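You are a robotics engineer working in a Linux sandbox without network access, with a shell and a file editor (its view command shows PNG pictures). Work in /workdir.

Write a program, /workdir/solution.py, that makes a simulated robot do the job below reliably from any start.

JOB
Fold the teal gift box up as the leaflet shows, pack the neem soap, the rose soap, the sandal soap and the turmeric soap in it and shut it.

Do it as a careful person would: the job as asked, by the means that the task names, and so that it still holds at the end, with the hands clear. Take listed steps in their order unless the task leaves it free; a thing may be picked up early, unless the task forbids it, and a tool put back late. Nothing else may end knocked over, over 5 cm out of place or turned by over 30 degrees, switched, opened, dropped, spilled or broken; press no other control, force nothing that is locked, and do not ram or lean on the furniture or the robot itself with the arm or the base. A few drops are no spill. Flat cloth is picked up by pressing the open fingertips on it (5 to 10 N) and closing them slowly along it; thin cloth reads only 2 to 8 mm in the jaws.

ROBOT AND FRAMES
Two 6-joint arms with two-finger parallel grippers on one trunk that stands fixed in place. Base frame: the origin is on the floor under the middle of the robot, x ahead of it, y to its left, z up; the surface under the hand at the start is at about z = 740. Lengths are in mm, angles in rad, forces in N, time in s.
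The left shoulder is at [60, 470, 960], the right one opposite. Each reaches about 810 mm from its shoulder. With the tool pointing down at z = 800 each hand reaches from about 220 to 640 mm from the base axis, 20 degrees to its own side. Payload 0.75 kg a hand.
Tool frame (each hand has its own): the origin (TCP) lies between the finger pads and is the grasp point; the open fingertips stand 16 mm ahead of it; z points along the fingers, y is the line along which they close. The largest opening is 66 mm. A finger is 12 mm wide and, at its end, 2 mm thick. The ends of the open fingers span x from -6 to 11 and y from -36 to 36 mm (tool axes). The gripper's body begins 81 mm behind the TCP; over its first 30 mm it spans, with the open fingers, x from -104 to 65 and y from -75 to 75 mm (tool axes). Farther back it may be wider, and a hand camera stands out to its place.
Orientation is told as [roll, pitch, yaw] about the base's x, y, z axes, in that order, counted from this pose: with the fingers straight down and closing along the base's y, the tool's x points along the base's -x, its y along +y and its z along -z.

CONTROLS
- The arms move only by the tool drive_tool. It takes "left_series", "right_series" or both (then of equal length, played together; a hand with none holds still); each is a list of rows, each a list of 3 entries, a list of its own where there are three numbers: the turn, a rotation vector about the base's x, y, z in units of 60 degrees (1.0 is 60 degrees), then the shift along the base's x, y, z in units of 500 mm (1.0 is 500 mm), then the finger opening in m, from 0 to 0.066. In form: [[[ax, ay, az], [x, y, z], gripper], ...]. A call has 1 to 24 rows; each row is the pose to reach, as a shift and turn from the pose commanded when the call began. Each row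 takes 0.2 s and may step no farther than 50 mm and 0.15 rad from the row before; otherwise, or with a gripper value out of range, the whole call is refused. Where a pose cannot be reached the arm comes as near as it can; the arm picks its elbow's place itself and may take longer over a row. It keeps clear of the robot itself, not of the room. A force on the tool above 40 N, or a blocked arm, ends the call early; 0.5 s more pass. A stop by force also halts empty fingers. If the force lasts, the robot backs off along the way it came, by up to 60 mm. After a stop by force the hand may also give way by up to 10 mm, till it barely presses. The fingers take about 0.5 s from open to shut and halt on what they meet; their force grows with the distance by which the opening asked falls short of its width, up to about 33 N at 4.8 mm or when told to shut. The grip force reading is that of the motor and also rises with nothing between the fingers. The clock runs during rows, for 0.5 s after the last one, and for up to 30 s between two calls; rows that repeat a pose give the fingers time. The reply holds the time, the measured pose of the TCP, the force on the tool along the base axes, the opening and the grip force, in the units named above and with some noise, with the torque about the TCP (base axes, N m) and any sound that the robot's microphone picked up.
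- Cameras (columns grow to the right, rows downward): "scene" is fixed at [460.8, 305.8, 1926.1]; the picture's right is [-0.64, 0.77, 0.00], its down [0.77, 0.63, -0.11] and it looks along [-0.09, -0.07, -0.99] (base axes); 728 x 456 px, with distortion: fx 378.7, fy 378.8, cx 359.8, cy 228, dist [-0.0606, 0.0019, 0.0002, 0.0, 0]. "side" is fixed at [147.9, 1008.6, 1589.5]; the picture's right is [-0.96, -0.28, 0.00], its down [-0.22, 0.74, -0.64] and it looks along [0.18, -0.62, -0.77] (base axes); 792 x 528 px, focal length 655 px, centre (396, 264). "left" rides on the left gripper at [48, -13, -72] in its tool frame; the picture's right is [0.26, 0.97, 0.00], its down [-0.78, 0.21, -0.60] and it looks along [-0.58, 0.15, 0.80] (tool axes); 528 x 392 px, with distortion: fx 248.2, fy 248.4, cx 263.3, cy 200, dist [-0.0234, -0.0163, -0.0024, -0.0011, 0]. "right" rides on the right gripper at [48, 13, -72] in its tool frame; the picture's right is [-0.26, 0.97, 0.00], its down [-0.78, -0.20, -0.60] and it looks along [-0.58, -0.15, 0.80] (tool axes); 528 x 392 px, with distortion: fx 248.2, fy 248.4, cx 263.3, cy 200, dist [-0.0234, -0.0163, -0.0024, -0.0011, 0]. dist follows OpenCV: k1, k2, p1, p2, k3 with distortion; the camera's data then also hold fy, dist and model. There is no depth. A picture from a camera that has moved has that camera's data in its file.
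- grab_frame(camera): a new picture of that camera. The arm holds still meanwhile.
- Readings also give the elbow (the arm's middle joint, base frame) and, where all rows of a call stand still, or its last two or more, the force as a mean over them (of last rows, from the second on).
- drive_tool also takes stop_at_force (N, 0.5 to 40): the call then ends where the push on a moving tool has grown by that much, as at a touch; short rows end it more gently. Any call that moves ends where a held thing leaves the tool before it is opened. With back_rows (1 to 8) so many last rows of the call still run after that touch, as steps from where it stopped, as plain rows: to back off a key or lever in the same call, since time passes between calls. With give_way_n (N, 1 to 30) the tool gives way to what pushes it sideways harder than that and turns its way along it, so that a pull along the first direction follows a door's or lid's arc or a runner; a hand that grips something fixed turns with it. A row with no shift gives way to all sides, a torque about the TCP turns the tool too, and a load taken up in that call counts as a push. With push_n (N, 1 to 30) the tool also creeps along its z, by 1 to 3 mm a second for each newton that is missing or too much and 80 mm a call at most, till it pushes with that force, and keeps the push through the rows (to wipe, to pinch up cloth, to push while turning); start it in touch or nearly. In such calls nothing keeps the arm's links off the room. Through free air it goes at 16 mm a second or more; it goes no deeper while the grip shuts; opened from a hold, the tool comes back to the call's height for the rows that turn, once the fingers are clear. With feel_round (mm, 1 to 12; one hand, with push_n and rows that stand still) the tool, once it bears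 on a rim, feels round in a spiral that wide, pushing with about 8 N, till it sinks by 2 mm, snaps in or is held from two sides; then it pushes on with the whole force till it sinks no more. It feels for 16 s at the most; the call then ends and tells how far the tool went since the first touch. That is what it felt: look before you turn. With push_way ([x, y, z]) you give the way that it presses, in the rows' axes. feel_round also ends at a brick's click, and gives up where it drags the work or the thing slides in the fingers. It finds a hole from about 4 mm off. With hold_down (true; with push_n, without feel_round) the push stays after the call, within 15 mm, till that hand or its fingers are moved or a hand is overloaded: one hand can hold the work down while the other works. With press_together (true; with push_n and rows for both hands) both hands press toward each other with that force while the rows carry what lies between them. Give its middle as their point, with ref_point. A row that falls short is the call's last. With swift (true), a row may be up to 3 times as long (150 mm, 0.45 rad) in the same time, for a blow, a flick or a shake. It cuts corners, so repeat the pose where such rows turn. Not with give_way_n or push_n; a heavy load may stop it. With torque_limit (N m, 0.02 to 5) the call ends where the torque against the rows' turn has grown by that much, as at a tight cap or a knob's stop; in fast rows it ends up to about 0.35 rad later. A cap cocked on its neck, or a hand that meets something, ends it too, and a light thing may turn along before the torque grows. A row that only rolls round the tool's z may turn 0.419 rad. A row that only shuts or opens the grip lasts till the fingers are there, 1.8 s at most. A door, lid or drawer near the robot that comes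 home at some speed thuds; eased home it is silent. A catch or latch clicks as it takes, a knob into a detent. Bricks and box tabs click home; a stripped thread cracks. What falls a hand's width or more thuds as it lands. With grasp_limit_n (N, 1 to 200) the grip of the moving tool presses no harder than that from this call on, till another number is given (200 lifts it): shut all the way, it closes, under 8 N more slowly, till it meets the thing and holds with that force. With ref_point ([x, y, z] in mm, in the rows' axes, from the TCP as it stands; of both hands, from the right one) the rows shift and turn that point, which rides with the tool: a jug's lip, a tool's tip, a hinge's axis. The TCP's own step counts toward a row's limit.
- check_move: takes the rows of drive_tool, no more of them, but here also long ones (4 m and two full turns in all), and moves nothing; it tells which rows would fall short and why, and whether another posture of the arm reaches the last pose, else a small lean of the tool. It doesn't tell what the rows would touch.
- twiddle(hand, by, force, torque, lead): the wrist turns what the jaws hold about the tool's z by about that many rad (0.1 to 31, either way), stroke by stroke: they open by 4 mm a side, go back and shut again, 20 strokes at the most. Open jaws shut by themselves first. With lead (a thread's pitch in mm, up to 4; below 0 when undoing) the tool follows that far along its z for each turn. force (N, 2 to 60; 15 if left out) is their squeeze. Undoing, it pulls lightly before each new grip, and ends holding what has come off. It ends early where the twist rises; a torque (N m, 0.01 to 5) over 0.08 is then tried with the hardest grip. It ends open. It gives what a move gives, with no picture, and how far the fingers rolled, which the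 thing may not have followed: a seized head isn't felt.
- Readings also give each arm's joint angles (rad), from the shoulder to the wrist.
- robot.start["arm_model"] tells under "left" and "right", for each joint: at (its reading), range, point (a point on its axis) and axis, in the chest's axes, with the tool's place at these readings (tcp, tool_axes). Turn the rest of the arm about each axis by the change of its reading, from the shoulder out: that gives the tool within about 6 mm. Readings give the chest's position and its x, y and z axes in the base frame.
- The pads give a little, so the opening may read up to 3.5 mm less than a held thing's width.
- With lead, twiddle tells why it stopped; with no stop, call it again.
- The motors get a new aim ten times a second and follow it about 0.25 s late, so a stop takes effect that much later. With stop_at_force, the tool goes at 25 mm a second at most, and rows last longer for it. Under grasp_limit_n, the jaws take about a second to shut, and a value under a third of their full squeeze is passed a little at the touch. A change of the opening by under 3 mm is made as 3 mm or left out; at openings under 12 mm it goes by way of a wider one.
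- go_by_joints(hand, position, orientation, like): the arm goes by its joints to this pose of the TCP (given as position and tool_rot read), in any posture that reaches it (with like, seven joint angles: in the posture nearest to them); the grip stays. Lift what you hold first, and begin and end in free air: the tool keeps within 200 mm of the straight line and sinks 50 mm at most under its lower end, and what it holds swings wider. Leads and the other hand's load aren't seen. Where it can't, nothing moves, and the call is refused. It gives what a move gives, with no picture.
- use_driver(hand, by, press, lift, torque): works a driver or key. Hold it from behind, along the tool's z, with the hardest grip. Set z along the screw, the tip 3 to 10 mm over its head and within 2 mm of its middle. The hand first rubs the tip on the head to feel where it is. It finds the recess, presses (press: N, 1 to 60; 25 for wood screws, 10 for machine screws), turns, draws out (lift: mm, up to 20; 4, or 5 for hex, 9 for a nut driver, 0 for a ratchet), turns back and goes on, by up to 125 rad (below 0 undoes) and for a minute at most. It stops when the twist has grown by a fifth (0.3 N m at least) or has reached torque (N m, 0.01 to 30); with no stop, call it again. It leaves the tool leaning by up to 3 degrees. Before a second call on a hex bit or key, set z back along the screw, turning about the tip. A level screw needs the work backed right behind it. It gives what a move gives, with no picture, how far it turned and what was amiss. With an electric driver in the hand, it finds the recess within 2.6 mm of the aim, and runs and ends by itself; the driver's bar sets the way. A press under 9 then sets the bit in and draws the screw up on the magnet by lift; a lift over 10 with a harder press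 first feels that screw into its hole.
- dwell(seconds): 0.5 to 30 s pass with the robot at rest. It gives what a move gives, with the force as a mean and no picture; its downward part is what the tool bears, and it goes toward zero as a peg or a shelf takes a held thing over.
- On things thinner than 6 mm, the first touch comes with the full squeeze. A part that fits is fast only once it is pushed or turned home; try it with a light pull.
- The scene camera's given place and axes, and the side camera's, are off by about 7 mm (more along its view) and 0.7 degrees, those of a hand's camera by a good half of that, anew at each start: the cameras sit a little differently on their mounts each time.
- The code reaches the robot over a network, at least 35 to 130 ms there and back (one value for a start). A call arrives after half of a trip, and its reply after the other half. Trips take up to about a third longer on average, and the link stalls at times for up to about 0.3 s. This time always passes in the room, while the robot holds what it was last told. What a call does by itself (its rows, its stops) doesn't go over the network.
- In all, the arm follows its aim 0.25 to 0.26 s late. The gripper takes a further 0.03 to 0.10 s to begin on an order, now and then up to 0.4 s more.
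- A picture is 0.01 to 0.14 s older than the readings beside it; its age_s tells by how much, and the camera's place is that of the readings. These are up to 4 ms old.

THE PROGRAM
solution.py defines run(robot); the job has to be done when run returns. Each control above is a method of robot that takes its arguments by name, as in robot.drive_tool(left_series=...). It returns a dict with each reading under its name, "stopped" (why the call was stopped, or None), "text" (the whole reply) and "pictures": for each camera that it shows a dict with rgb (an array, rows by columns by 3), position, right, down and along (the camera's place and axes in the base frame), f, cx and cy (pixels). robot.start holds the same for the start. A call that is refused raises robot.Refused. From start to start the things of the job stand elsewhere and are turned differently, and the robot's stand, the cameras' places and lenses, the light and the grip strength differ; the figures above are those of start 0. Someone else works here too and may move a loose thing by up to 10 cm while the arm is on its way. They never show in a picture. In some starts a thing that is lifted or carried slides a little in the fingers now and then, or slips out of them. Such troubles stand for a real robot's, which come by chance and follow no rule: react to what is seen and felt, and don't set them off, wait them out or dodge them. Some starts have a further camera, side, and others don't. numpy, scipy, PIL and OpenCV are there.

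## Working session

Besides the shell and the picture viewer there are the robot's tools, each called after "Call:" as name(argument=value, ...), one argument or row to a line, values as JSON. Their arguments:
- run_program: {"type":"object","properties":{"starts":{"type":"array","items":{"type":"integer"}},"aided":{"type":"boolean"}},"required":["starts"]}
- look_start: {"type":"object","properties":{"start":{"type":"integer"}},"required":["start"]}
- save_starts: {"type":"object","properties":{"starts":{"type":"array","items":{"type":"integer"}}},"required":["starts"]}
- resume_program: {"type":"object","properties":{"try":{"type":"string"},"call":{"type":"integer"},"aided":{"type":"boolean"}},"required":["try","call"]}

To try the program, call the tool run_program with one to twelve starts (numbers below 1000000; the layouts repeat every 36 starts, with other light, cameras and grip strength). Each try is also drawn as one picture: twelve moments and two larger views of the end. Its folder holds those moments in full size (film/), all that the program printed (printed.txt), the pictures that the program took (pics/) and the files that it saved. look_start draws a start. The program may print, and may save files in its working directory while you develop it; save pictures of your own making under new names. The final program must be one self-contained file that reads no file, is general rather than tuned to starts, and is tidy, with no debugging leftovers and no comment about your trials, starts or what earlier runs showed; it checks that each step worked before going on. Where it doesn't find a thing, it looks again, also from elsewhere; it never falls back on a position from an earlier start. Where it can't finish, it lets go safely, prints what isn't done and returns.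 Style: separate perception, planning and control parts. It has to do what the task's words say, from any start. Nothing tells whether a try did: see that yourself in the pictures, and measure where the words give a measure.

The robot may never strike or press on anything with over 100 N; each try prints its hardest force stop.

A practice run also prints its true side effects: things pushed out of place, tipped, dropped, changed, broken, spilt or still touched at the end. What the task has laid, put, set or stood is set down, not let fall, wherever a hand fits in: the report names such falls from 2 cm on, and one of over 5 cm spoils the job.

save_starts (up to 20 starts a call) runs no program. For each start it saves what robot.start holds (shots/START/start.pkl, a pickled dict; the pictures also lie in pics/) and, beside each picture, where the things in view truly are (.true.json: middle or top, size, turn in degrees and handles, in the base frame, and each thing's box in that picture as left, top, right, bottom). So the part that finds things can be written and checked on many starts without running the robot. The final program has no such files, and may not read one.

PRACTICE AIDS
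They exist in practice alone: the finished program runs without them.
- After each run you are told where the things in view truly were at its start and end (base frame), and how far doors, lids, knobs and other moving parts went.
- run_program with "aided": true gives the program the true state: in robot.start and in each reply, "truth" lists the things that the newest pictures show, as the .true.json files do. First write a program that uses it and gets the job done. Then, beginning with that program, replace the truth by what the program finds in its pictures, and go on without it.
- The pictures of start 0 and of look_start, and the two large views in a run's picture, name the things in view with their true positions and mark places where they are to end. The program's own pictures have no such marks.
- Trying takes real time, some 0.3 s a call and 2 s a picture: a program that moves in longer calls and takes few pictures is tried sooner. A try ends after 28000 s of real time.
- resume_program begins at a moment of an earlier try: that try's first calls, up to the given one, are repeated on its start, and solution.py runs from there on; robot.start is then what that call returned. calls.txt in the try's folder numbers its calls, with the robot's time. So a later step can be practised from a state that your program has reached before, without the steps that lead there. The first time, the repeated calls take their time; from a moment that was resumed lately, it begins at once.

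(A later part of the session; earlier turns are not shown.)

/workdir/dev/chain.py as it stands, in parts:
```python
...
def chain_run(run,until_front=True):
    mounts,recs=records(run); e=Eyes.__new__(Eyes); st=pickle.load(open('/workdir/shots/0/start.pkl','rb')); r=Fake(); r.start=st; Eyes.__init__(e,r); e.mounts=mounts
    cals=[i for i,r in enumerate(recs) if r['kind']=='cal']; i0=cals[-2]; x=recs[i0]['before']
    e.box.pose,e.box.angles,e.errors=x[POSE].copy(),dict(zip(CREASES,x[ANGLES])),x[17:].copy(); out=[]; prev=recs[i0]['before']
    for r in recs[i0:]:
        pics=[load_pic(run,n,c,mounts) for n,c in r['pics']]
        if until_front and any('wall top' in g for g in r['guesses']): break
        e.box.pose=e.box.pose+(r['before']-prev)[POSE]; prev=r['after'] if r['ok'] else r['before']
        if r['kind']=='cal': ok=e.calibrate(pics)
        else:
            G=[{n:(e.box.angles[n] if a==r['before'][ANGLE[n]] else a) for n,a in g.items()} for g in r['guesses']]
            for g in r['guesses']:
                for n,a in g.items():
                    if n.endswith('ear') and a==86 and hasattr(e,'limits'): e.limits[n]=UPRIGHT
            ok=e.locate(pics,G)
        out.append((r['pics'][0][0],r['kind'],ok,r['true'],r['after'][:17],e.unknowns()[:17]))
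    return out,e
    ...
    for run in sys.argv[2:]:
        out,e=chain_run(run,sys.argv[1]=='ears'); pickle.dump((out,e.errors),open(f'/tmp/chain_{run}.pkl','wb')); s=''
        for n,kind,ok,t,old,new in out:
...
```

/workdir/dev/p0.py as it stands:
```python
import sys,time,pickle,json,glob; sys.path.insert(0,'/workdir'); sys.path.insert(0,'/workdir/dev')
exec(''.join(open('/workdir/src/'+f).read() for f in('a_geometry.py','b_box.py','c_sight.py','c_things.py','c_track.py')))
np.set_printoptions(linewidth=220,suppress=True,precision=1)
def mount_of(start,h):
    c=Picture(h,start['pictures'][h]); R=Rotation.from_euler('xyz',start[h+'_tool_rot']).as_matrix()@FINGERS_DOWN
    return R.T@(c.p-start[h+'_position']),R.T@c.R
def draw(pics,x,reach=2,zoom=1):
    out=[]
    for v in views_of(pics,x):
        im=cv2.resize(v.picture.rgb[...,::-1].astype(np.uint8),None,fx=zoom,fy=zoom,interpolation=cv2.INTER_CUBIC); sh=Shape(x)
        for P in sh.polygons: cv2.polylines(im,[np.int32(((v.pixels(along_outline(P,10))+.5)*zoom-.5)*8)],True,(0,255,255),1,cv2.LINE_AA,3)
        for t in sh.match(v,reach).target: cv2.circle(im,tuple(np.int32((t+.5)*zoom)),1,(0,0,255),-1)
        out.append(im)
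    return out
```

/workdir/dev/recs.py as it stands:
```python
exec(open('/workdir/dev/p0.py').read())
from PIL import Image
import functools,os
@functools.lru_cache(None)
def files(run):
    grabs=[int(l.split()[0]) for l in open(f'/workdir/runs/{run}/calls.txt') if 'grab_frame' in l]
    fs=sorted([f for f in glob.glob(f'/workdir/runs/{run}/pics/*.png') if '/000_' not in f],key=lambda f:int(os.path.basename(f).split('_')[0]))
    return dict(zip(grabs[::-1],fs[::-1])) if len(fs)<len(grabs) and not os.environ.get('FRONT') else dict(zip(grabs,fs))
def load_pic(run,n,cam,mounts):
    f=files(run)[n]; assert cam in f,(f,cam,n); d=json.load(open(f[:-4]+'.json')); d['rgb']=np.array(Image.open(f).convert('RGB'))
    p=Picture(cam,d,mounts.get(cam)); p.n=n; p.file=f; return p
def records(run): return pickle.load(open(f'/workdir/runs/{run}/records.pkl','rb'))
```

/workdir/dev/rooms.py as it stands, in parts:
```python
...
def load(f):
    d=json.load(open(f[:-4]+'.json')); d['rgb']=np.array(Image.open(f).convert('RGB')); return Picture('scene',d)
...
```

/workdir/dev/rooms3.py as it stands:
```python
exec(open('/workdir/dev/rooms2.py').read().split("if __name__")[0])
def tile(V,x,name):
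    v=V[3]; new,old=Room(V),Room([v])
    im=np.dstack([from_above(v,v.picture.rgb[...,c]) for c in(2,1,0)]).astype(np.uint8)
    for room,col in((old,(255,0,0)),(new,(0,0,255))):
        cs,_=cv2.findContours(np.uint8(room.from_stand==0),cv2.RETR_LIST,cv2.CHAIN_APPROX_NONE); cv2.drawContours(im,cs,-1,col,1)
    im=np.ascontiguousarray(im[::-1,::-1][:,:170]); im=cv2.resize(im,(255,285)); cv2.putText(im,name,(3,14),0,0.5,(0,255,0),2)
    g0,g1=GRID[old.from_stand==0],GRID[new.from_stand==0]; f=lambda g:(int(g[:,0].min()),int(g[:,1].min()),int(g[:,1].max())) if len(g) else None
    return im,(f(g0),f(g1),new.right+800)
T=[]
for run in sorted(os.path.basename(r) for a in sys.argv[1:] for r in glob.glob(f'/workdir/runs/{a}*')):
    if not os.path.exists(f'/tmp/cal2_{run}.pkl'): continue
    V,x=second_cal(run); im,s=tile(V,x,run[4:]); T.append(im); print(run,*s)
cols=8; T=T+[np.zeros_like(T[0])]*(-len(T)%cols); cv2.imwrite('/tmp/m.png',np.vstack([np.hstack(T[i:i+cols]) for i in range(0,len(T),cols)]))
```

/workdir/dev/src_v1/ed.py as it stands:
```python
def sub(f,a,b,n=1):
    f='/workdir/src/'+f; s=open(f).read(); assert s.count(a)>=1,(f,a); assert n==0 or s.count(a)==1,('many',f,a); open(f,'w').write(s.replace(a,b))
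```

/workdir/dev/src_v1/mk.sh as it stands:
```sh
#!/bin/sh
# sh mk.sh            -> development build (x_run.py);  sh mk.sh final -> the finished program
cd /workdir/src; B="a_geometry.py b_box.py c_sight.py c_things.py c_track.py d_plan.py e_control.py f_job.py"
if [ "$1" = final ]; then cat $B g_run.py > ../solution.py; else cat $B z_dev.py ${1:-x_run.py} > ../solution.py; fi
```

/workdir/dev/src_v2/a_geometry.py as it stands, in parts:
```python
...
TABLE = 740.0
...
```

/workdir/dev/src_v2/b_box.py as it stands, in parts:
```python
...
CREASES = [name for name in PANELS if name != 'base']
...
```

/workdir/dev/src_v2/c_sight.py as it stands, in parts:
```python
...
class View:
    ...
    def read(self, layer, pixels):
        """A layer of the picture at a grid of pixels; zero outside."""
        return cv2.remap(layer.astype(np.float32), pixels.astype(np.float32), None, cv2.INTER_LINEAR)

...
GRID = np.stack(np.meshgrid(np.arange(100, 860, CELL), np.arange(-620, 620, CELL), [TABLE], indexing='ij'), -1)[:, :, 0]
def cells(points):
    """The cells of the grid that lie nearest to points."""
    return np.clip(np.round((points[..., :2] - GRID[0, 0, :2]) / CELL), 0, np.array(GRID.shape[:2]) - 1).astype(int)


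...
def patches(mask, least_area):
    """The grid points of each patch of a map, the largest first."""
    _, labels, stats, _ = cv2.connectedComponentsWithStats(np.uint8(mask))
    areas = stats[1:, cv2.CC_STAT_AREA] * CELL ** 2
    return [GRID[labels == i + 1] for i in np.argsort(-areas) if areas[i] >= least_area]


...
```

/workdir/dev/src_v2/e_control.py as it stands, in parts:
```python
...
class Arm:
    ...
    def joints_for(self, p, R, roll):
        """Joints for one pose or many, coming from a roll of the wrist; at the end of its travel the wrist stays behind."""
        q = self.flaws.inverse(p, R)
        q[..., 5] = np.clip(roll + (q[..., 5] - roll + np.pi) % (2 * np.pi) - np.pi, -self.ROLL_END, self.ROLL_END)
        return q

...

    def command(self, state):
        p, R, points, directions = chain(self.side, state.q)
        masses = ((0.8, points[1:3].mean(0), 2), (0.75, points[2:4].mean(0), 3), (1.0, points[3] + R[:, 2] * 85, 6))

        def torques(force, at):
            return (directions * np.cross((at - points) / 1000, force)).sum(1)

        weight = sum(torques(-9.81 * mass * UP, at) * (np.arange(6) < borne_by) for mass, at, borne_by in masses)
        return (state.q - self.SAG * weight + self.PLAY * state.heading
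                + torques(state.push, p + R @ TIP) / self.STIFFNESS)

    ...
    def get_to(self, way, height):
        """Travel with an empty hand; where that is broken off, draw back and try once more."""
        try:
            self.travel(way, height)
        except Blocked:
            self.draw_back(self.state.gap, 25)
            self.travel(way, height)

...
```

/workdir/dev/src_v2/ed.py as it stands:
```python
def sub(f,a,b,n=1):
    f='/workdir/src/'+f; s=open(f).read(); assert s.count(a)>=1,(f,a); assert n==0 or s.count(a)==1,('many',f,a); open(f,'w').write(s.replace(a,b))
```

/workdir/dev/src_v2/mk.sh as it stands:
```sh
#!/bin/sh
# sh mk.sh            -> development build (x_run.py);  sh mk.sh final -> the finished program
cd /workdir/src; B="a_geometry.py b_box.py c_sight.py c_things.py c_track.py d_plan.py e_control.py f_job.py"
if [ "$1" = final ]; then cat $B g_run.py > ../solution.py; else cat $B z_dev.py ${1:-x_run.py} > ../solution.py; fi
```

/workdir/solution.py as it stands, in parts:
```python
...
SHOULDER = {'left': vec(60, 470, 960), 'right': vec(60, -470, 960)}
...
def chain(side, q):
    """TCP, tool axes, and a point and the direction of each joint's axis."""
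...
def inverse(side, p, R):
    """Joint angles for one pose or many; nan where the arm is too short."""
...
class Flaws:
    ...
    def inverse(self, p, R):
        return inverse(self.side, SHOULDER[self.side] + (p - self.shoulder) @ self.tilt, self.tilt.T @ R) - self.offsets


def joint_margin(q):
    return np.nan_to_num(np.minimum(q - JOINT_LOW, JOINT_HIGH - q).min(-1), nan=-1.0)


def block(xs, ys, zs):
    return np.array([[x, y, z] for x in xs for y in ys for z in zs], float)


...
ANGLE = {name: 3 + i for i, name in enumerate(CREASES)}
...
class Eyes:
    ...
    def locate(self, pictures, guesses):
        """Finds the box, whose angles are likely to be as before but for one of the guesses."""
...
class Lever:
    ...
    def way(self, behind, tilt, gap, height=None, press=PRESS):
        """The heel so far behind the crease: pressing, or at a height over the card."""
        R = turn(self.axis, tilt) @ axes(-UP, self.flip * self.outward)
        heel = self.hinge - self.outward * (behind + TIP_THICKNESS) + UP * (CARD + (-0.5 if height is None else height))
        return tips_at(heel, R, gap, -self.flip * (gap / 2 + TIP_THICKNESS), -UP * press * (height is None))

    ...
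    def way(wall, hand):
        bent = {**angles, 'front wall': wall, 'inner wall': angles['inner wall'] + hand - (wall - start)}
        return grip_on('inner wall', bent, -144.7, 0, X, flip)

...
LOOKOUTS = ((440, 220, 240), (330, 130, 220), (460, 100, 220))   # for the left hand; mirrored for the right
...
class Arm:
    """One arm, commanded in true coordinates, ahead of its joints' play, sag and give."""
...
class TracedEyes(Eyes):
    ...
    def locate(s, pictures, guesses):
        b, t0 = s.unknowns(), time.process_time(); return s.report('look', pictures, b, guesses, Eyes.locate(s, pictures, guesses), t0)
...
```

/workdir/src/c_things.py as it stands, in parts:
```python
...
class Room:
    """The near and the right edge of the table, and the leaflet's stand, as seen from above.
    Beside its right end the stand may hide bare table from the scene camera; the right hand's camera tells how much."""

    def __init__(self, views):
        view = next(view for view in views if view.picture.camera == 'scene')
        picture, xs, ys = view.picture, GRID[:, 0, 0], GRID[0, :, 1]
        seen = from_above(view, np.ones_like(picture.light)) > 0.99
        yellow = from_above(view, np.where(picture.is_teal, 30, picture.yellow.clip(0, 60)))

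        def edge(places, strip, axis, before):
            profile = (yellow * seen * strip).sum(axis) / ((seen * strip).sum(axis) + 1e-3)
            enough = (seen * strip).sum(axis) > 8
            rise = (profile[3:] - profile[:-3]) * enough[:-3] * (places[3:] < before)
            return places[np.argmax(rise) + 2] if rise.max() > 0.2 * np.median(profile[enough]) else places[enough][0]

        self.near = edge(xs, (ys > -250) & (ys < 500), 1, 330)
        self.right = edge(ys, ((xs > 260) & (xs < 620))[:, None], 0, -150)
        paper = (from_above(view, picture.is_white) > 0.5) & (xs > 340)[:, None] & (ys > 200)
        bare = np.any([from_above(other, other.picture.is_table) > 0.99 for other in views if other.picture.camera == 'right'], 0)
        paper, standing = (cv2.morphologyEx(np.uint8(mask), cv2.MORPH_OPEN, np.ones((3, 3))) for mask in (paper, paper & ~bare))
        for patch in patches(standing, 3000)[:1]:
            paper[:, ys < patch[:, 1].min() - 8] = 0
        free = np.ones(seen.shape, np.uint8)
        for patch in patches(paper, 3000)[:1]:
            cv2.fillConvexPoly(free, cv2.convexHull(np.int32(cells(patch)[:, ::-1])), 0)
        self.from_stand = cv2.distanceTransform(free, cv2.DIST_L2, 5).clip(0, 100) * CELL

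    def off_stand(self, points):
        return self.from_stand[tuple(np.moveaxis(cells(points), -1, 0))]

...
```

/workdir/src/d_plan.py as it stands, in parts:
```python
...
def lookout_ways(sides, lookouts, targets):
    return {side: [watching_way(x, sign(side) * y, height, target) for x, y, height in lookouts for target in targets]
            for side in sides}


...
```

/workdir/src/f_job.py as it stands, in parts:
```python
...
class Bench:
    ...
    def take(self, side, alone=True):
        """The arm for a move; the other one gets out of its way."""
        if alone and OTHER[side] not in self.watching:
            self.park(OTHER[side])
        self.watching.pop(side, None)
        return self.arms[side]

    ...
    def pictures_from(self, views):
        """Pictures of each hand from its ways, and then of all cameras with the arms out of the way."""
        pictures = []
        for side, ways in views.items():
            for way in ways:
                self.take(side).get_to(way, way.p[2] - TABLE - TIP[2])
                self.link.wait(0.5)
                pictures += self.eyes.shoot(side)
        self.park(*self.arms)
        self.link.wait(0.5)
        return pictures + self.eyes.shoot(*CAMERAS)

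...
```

View /tmp/m.png

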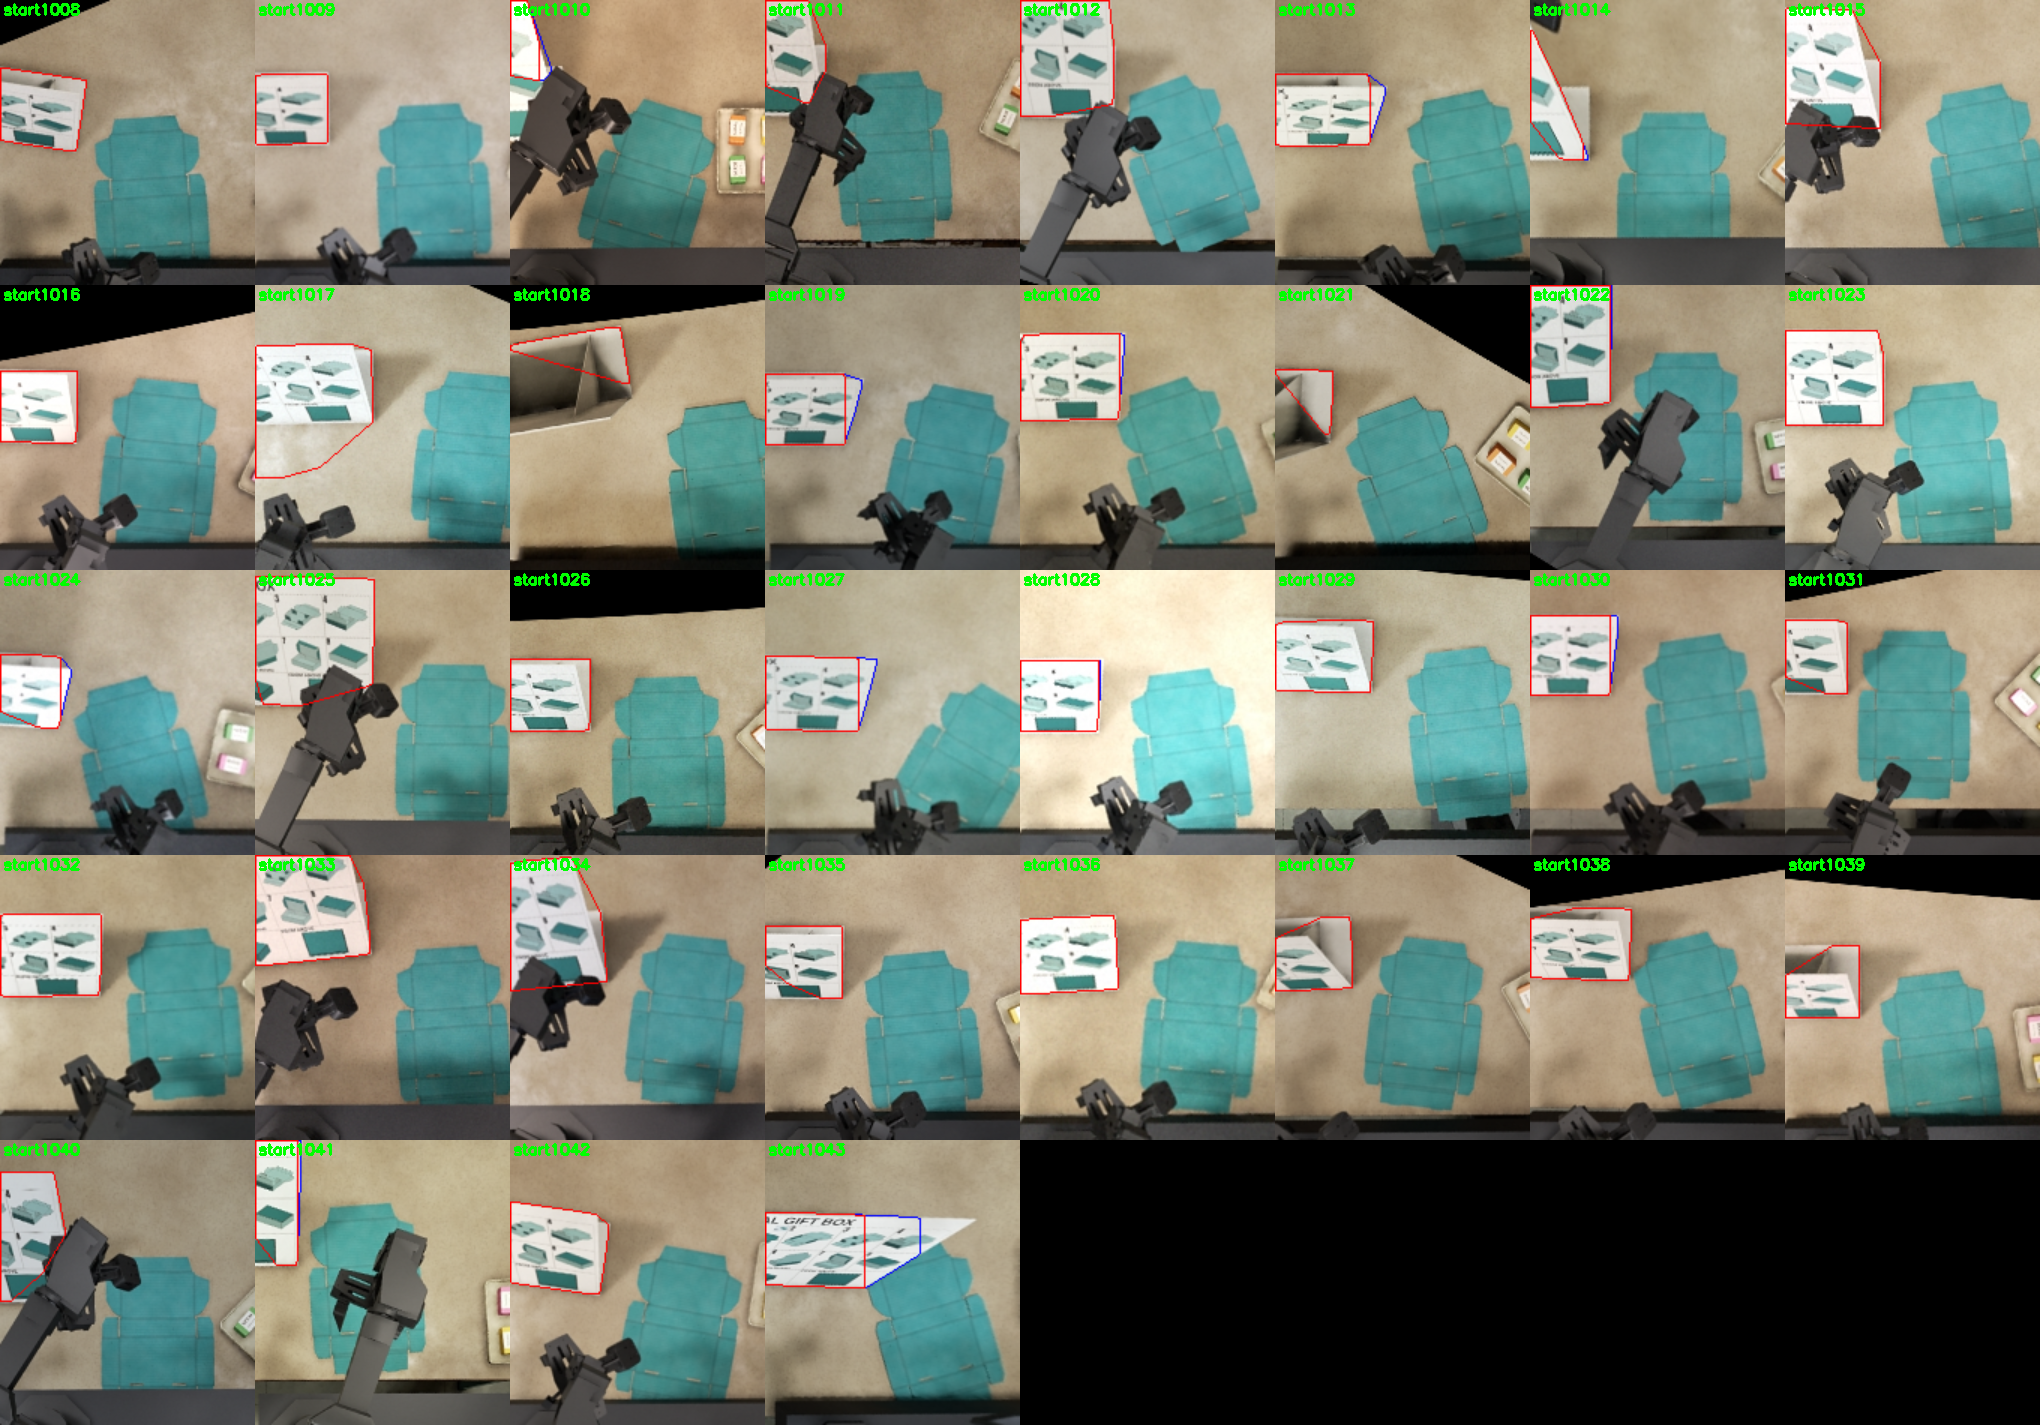

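```bash
cd /workdir; cd src; python3 - <<'E'
exec(open('ed.py').read())
sub('c_things.py',"""        for patch in patches(standing, 3000)[:1]:
            paper[:, ys < patch[:, 1].min() - 8] = 0
        free = np.ones(seen.shape, np.uint8)
        for patch in patches(paper, 3000)[:1]:
            cv2.fillConvexPoly(free, cv2.convexHull(np.int32(cells(patch)[:, ::-1])), 0)
""","""        free = np.ones(seen.shape, np.uint8)
        for patch, core in zip(patches(paper, 3000)[:1], [*patches(standing, 3000), GRID[0]]):
            end = patch[:, 1].min()
            if_top = end + (view.p[1] - end) * self.STAND_HEIGHT / (view.p[2] - TABLE)   # where it ends, if that was its top
            cv2.fillConvexPoly(free, cv2.convexHull(np.int32(cells(patch)[:, ::-1])), 0)
            free[:, ys < min(if_top, core[:, 1].min() - 8)] = 1
""")
sub('c_things.py','''camera tells how much."""

''','''camera tells how much."""
    STAND_HEIGHT = 260.0

''')
E
cd ..; python3 dev/rooms3.py 093 095 096 103 105 106 104 109 110 | awk '$3!=$6{print $1,$3,$6,$8}' | paste - - - ; python3 dev/rooms3.py 093_start13 096_start24 103_start32 093_start17 105_start125 093_start11 110_start1043 104_start1010
```

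```text
093_start1 384, 416, 424.0	093_start11 336, 404, 424.0	093_start12 328, 340, 372.0
093_start13 None  	093_start15 324, 340, 364.0	093_start17 260, 304, 316.0
096_start18 344, 400, 420.0	096_start21 340, 344, 368.0	096_start24 348, 360, 368.0
103_start28 328, 352, 368.0	103_start34 348, 352, 376.0	104_start1013 324, 364, 372.0
104_start1019 360, 404, 424.0	105_start120 332, 348, 368.0	105_start124 432, 452, 468.0
105_start125 272, 292, 316.0	105_start126 392, 404, 420.0	106_start131 444, 448, 460.0
106_start132 300, 344, 364.0	106_start134 332, 356, 380.0	106_start141 452, 504, 520.0
109_start1020 340, 352, 376.0	109_start1022 400, 404, 420.0	109_start1024 428, 456, 468.0
109_start1027 320, 368, 372.0	109_start1028 404, 408, 424.0	109_start1030 384, 404, 420.0
110_start1041 496, 504, 520.0	110_start1043 204, 352, 376.0	
093_start11 (432, 336, 616) (432, 404, 616) 424.0
093_start13 None None 468.0
093_start17 (488, 260, 616) (488, 304, 616) 316.0
096_start24 (480, 348, 616) (480, 360, 616) 368.0
103_start32 (432, 460, 616) (432, 460, 616) 420.0
104_start1010 (644, 508, 616) (644, 508, 616) 480.0
105_start125 (496, 272, 616) (496, 292, 616) 316.0
110_start1043 (464, 204, 616) (464, 352, 616) 376.0
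```

View /tmp/m.png

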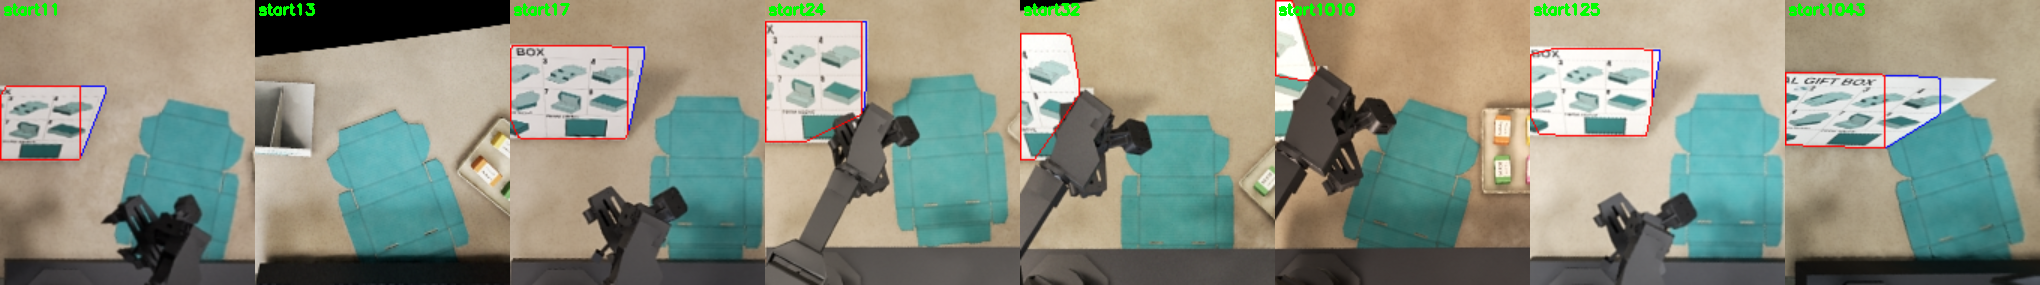

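```bash
cd /workdir; cd src; sh mk.sh final; cd ..; python3 - <<'E'
exec(open('/workdir/solution.py').read())
np.set_printoptions(precision=2,suppress=True)
for side in SHOULDER:
    for k,l in enumerate(LOOKOUTS):
        bad=[];worst=9
        for t in block(np.arange(280,520,20),np.arange(-140,260,20),[0]):
            w=lookout_ways([side],[l],[t])[side][0]; q=inverse(side,w.p,w.R); q[5]=np.clip(q[5],-Arm.ROLL_END,Arm.ROLL_END); m=joint_margin(q); worst=min(worst,m)
            if m<0.04: bad.append(tuple(int(a) for a in t[:2]))
        print(side,l,round(float(worst),2),len(bad),bad[:12])
E
python3 src/mock.py 0 5 17 25 1033 1043 1041 2>&1 | cut -c1-260
```

```text
left (440, 220, 240) 0.09 0 []
left (330, 130, 220) 0.05 0 []
left (460, 100, 220) -1.0 55 [(420, -120), (420, -100), (420, -80), (420, -60), (420, -40), (420, -20), (440, -140), (440, -120), (440, -100), (440, -80), (440, -60), (440, -40)]
right (440, 220, 240) 0.27 0 []
right (330, 130, 220) 0.09 0 []
right (460, 100, 220) -1.0 57 [(420, 20), (420, 40), (420, 60), (420, 80), (420, 100), (420, 120), (440, -40), (440, -20), (440, 0), (440, 20), (440, 40), (440, 60)]
MOCK blocked close_lid a wing has caught on a side [400. -60.  95.]
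0 459 1186 head 1247 0.41 carry_soap T550,-320 s320,70,4 P B B c370,-50,25 P B B c350,0,90 T T c340,-60,95 P B B R c350,-10,112 P B B B c340,-10,72 P B P B c400,-60,95 R S T520,-320 p390,49,95 T362,-186 ok
MOCK blocked close_lid a wing has caught on a side [360. -40.  95.]
5 442 1142 head 0 0.51 carry_soap T580,-300 P B B c370,-50,25 P B B c350,0,90 T T c340,-60,95 P B B R c350,-10,112 P B B B c340,-10,72 P B P B c360,-40,95 R S T520,-310 p356,0,95 T460,-211 ok
MOCK blocked close_lid a wing has caught on a side [360. -40.  95.]
17 439 1139 head 0 0.5 carry_soap T520,-320 P B B c370,-50,25 P B B c350,0,90 T T c340,-60,95 P B B R c350,-10,112 P B B B c340,-10,72 P B P B c360,-40,95 R S p353,29,95 T446,-199 ok
MOCK blocked close_lid a wing has caught on a side [400. -60.  95.]
25 434 1124 head 0 0.41 carry_soap T400,-370 P B B c370,-50,25 P B B c350,0,90 T T c340,-60,95 P B B R c350,-10,112 P B B B c340,-10,72 P B P B c400,-60,95 R S T373,-306 ok
MOCK blocked close_lid a wing has caught on a side [400. -60.  95.]
1033 438 1148 head 0 0.39 carry_soap T410,-400 P B B c370,-50,25 P B B c350,0,90 T T c340,-60,95 P B B R c350,-10,112 P B B B c340,-10,72 P B P B c400,-60,95 R S T373,-306 ok
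1043 46 128 head 0 0.6 slide T610,-270 s270,70,16 s350,10,16 ok Not done: folding the sides up, folding the ears in, locking
1041 463 1197 head 1264 0.33 carry_soap T640,-240 s320,70,4 P B B c370,-50,25 P B B c350,0,90 T T c340,-60,95 P B B R c350,-10,112 P B B B c340,-10,72 P B P B R S T490,-240 C p384,126,72 T375,-88 ok
```

```bash
cd /workdir; (timeout 560 python3 dev/chain.py all 106_start122 106_start127 106_start130 106_start132 106_start135 > /tmp/c1.txt &  timeout 560 python3 dev/chain.py all 106_start123 106_start129 106_start131 106_start133 106_start138 > /tmp/c2.txt; wait); cat /tmp/c1.txt /tmp/c2.txt
```

```text
106_start122  300:ls 84/93/86 407:iw 98/93/88 611:f 52/78/64 627:iw 86/99/86 643:iw 86/99/86 659:iw 86/99/86 682:iw 85/99/86 701:iw 85/99/86 712:iw 85/99/86
106_start127 
106_start130 
106_start132  670:f 53/71/50
106_start135  785:l 91/82/87
106_start123  701:iw 88/87/11 720:iw 88/87/11 731:iw 88/87/11 742:iw 88/87/11 752:iw 88/87/11 763:iw 88/87/11 763:f 87/85/61
106_start129  315:ls 87/104/89 315:rbe 79/77/3 327:rbe 79/77/3 341:rbe 79/77/3 354:rbe 79/77/3 369:rbe 79/77/3 387:rbe 79/77/3 409:iw 42/149/136 409:rbe 79/78/3 435:rbe 79/78/3 453:rbe 79/78/3 581:rbe 79/78/1 594:rbe 79/78/1 757:iw 89/90/-1 776:iw 89/90/-1 776:l 88/96/76 787:iw 89/90/-1 787:l 90/87/76 797:iw 89/90/-1 797:l 90/87/76 806:iw 89/90/-1 806:l 90/87/76 817:iw 89/90/-1 817:l 90/83/76
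106_start131  314:rbe 80/78/2 326:rbe 80/78/2 340:rbe 80/78/2 389:rbe 80/78/3 595:f 52/63/57 702:l 92/85/77 726:rbe 90/77/2 737:bw 89/103/91 737:l 92/74/87 737:rbe 90/78/2 748:bw 89/103/88 748:l 92/75/90 748:rbe 90/77/2
106_start133  307:lbe 86/72/84 418:iw 98/96/89
106_start138  296:ls 88/102/87 723:lbe 90/86/81 723:lw 87/94/100 743:f 90/50/63 762:f 90/55/91
```

```bash
cd /workdir; cd src; python3 - <<'E'
exec(open('ed.py').read())
sub('e_control.py','''    def command(self, state):
''','''    def can_reach(self, way):
        return joint_margin(self.joints_for(way.p, way.R, 0.0)) > 0.02

    def command(self, state):
''')
sub('f_job.py',"""            for way in ways:
                self.take(side).get_to(""","""            for way in filter(self.arms[side].can_reach, ways):
                self.take(side).get_to(""")
E
cd ..; python3 - <<'E'
s=open('dev/chain.py').read()
s=s.replace("if n.endswith('ear') and a==86 and hasattr(e,'limits')","if n.endswith('ear') and (a==86 or r['true'][ANGLE[n]]>20) and hasattr(e,'limits')")
s=s.replace("            ok=e.locate(pics,G)","""            if os.environ.get('PIN') and 'wall top' in e.worked and any('right wing' in g for g in G):
                e.box.angles.update({'front wall':90,'wall top':90,'inner wall':89}); e.worked-={'front wall','wall top','inner wall'}
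            ok=e.locate(pics,G)""")
s=s.replace("f'/tmp/chain_{run}.pkl'","f'/tmp/chain{os.environ.get(\"PIN\",\"\")}_{run}.pkl'")
open('dev/chain.py','w').write(s)
E
cp dev/final_v2.py solution.py; cp src/mock.py /tmp/mock3.py; python3 dev/src_v2/mock.py 5 2>&1 | cut -c1-200; cd src; sh mk.sh final; cd ..
R="106_start122 106_start123 106_start127 106_start129 106_start130 106_start131 106_start132 106_start133 106_start135 106_start138 106_start141 105_start120 105_start121 105_start124 105_start126 105_start128"
(python3 dev/chain.py all $R > /tmp/c1.txt 2>&1 & PIN=1 python3 dev/chain.py all $R > /tmp/c2.txt 2>&1; wait); echo plain; cat /tmp/c1.txt | cut -c1-330; echo pinned; cat /tmp/c2.txt | cut -c1-330
```

```text
MOCK blocked close_lid a wing has caught on a side [360. -40.  95.]
5 442 1139 head 0 0.51 carry_soap T580,-300 P B B c370,-50,25 P B B c350,0,90 T T c340,-60,95 P B B R c350,-10,112 P B B B c340,-10,72 P B P B c360,-40,95 R S T520,-310 p356,0,95 T460,-211 ok
Still running in the background as job /tmp/bash_jobs.1000/8c4e9d572a39 (pid 20705).
```

```bash
cd /workdir; cat /tmp/bash_jobs.1000/8c4e9d572a39/stdout | tail -36; cat > /tmp/cmp.py <<'E'
exec(open('/workdir/dev/p0.py').read())
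import os
runs=sorted(os.path.basename(f)[7:-4] for f in glob.glob('/tmp/chain1_*.pkl'))
E={k:[] for k in('old','new','pin')}
for run in runs:
    a=pickle.load(open(f'/tmp/chain_{run}.pkl','rb'))[0]; b=pickle.load(open(f'/tmp/chain1_{run}.pkl','rb'))[0]
    for (n,k,ok,t,old,new),(_,_,_,_,_,pin) in zip(a,b):
        if k=='look':
            for key,x in(('old',old),('new',new),('pin',pin)): E[key].append(np.abs(x-t))
print(len(runs),'runs; mean error / count >12')
for i,n in enumerate(CREASES):
    print(f'{n:16}',*[f"{key} {np.nanmean(np.array(v)[:,3+i]):4.1f}/{int((np.array(v)[:,3+i]>12).sum()):3d}" for key,v in E.items()],sep='   ')
E
python3 /tmp/cmp.py
```

```text
MOCK blocked close_lid a wing has caught on a side [360. -40.  95.]
5 442 1139 head 0 0.51 carry_soap T580,-300 P B B c370,-50,25 P B B c350,0,90 T T c340,-60,95 P B B R c350,-10,112 P B B B c340,-10,72 P B P B c360,-40,95 R S T520,-310 p356,0,95 T460,-211 ok
plain
106_start122  300:ls 84/93/86 407:iw 98/93/88 611:f 52/78/64 627:iw 86/99/86 643:iw 86/99/86 659:iw 86/99/86 682:iw 85/99/86 701:iw 85/99/86 712:iw 85/99/86
106_start123  701:iw 88/87/11 720:iw 88/87/11 731:iw 88/87/11 742:iw 88/87/11 752:iw 88/87/11 763:iw 88/87/11 763:f 87/85/61
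106_start127 
106_start129  315:ls 87/104/89 315:rbe 79/77/3 327:rbe 79/77/3 341:rbe 79/77/3 354:rbe 79/77/3 369:rbe 79/77/3 387:rbe 79/77/3 409:iw 42/149/136 409:rbe 79/78/3 435:rbe 79/78/3 453:rbe 79/78/3 581:rbe 79/78/1 594:rbe 79/78/1 757:iw 89/90/-1 776:iw 89/90/-1 776:l 88/96/76 787:iw 89/90/-1 787:l 90/87/76 797:iw 89/90/-1 797:l 90/87
106_start130 
106_start131  314:rbe 80/78/2 326:rbe 80/78/2 340:rbe 80/78/2 389:rbe 80/78/3 595:f 52/63/57 702:l 92/85/77 726:rbe 90/77/2 737:bw 89/103/91 737:l 92/74/87 737:rbe 90/78/2 748:bw 89/103/88 748:l 92/75/90 748:rbe 90/77/2
106_start132  670:f 53/71/50
106_start133  307:lbe 86/72/84 418:iw 98/96/89
106_start135  785:l 91/82/87
106_start138  296:ls 88/102/87 723:lbe 90/86/81 723:lw 87/94/100 743:f 90/50/63 762:f 90/55/91
106_start141  428:iw 88/71/79 442:iw 88/71/79 457:iw 88/71/78 470:iw 88/70/78 486:iw 88/70/78 503:iw 88/70/78 517:iw 88/70/78 531:iw 88/70/77 544:iw 88/70/77 566:iw 88/70/77 586:iw 88/70/77 599:iw 88/70/77 599:f 52/70/75 599:lw 53/28/50 610:iw 88/70/77 610:lw 53/28/50 620:iw 88/70/77 620:lw 53/28/50 637:iw 88/70/76 637:lw 53/28/
105_start120  299:ls 85/96/90 299:lbe 86/74/80 372:lbe 86/74/81 428:iw 91/85/71 441:iw 91/85/71 455:iw 91/85/71 470:iw 91/85/71 481:iw 91/85/70 497:iw 91/84/70 511:iw 91/86/70 525:iw 91/86/70 538:iw 91/86/70 548:iw 91/86/70 577:iw 91/86/70 602:iw 91/86/70 602:f 50/63/72 620:iw 91/86/70 636:iw 91/86/70 654:iw 91/86/70 673:iw 91/8
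105_start121  761:f 39/25/31 781:rw 91/90/78 794:rw 91/90/76 809:iw 84/42/87 820:iw 84/41/87 831:iw 84/41/87
105_start124  313:ls 87/104/88 596:l 0/2/11 596:f 52/50/42 775:l 92/86/79 789:bw 87/82/99 789:l 92/95/77 789:lw 88/90/77 799:bw 87/81/100 799:l 92/95/76 810:bw 87/89/101 810:l 93/89/76 810:lw 88/72/78
105_start126  471:iw 88/78/88 484:iw 88/78/87 498:iw 88/78/87 513:iw 88/78/87 524:iw 88/78/87 540:iw 88/77/87 555:iw 88/77/87 569:iw 88/77/87 582:iw 88/77/87 593:iw 88/77/87 621:iw 88/77/87 647:iw 88/76/87 657:iw 88/76/87 674:iw 88/76/86 691:iw 88/76/86 711:iw 88/76/86 740:iw 88/76/89 757:iw 88/76/89 801:iw 88/76/89 801:lw 87/90
105_start128  358:rbe 79/77/1 431:rbe 79/76/1 476:iw 99/86/100 854:rbe 90/82/2
pinned
106_start122  300:ls 84/93/86 407:iw 98/93/88 564:l 0/17/12 583:f 52/60/67 611:f 52/78/67 627:iw 86/99/89 627:f 52/78/67 643:iw 86/99/89 659:iw 86/99/89 682:iw 85/99/89 701:iw 85/99/89 712:iw 85/99/89
106_start123  584:l 0/4/14
106_start127  581:l 0/2/11 601:f 43/42/72 617:f 43/92/72 633:f 43/92/72 663:f 43/92/72 671:f 43/92/72 690:f 43/92/72
106_start129  315:ls 87/104/89 315:rbe 79/77/3 327:rbe 79/77/3 341:rbe 79/77/3 354:rbe 79/77/3 369:rbe 79/77/3 387:rbe 79/77/3 409:iw 42/149/136 409:rbe 79/78/3 435:rbe 79/78/3 453:rbe 79/78/3 511:rw 94/105/100 581:rbe 79/78/1 594:rbe 79/78/1 627:l 12/15/-1 656:lw 54/36/50 672:lw 54/36/50 787:l 90/87/77 797:l 90/87/76 806:l 90/8
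106_start130  728:l 92/87/75 739:bw 87/87/104 749:bw 87/86/104 760:bw 87/91/104
106_start131  314:rbe 80/78/2 326:rbe 80/78/2 340:rbe 80/78/2 389:rbe 80/78/3 713:l 92/75/87 726:bw 89/103/91 726:l 92/75/87 726:rbe 90/77/2 737:bw 89/103/91 737:l 92/74/88 737:rbe 90/78/2 748:bw 89/103/89 748:l 92/75/89 748:rbe 90/77/2
106_start132  650:l 0/3/13 670:f 53/71/50 771:iw 89/0/89 790:iw 89/1/89 801:fw 89/108/88 801:iw 89/1/89 811:iw 89/1/89 821:iw 89/1/89 832:iw 89/1/89
106_start133  307:lbe 86/72/84 418:iw 98/96/89
106_start135  484:iw 88/78/89 497:iw 88/78/89 508:iw 88/78/89 523:iw 88/77/89 534:iw 88/77/89 550:iw 88/77/89 564:iw 88/77/89 578:iw 88/77/89 591:iw 88/77/89 602:iw 88/76/89 624:iw 88/76/89 644:iw 88/76/89 655:iw 88/76/89 673:iw 88/76/89 692:iw 88/76/88 708:iw 88/76/88 724:iw 88/76/88 744:iw 88/76/88 774:iw 88/76/88
106_start138  296:ls 88/102/87 723:iw 88/5/88 723:lbe 90/86/81 723:lw 87/94/99 743:iw 88/4/88 743:f 90/50/90 762:iw 88/4/88 762:f 90/55/91 781:iw 88/4/88 792:iw 88/4/88 803:iw 88/4/88 813:iw 88/4/88 823:iw 88/4/88
106_start141  428:iw 88/71/79 442:iw 88/71/89 457:iw 88/71/89 470:iw 88/70/89 486:iw 88/70/89 503:iw 88/70/89 517:iw 88/70/89 531:iw 88/70/89 544:iw 88/70/89 566:iw 88/70/89 586:iw 88/70/89 599:iw 88/70/89 610:iw 88/70/89 620:iw 88/70/89 637:iw 88/70/89 654:iw 88/70/89 671:iw 88/70/89 679:iw 88/70/89 687:iw 88/70/89 704:iw 88/70
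105_start120  299:ls 85/96/90 299:lbe 86/74/80 372:lbe 86/74/81 428:iw 91/85/71 441:iw 91/85/71 760:iw 91/56/89 771:iw 91/56/89 782:iw 91/56/89
105_start121  661:fw 89/80/84 761:f 39/25/29 794:l 93/86/81 809:iw 84/42/89 809:l 93/89/79 820:iw 84/41/89 820:bw 88/88/100 820:l 93/90/78 831:iw 84/41/89
105_start124  313:ls 87/104/88 596:l 0/2/10 799:lw 88/77/90
105_start126  471:iw 88/78/88 484:iw 88/78/87 498:iw 88/78/89 513:iw 88/78/89 524:iw 88/78/89 540:iw 88/77/89 555:iw 88/77/89 569:iw 88/77/89 582:iw 88/77/89 593:iw 88/77/89 621:iw 88/77/89 647:iw 88/76/89 657:iw 88/76/89 657:f 51/68/72 674:iw 88/76/89 691:iw 88/76/89 711:iw 88/76/89 740:iw 88/76/89 757:iw 88/76/89 801:iw 88/76/
105_start128  358:rbe 79/77/1 431:rbe 79/76/1 476:iw 99/86/100 666:l 13/24/18 822:iw 95/85/89 854:rbe 90/82/1
16 runs; mean error / count >12
front wall         old  3.6/  1   new  3.5/  1   pin  3.1/  0
wall top           old 11.7/278   new 12.8/304   pin  2.5/ 26
inner wall         old  6.3/ 67   new  7.5/ 61   pin  2.0/  5
back wall          old  1.0/  3   new  0.9/  3   pin  0.9/  3
lid                old  2.1/  7   new  2.4/ 14   pin  2.0/ 10
flap               old  4.9/ 71   new  4.8/ 67   pin  4.8/ 69
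left side          old  1.2/  3   new  0.9/  0   pin  0.9/  0
left front ear     old  3.8/  0   new  3.5/  0   pin  3.5/  0
left back ear      old  2.9/  1   new  3.2/  0   pin  3.2/  0
left wing          old  2.2/ 16   new  1.6/  6   pin  2.1/ 14
right side         old  0.7/  0   new  0.7/  0   pin  0.7/  0
right front ear    old  4.7/  0   new  4.6/  0   pin  4.7/  0
right back ear     old  1.8/  2   new  6.9/ 21   pin  6.9/ 21
right wing         old  0.9/  1   new  0.9/  3   pin  1.0/  1
```

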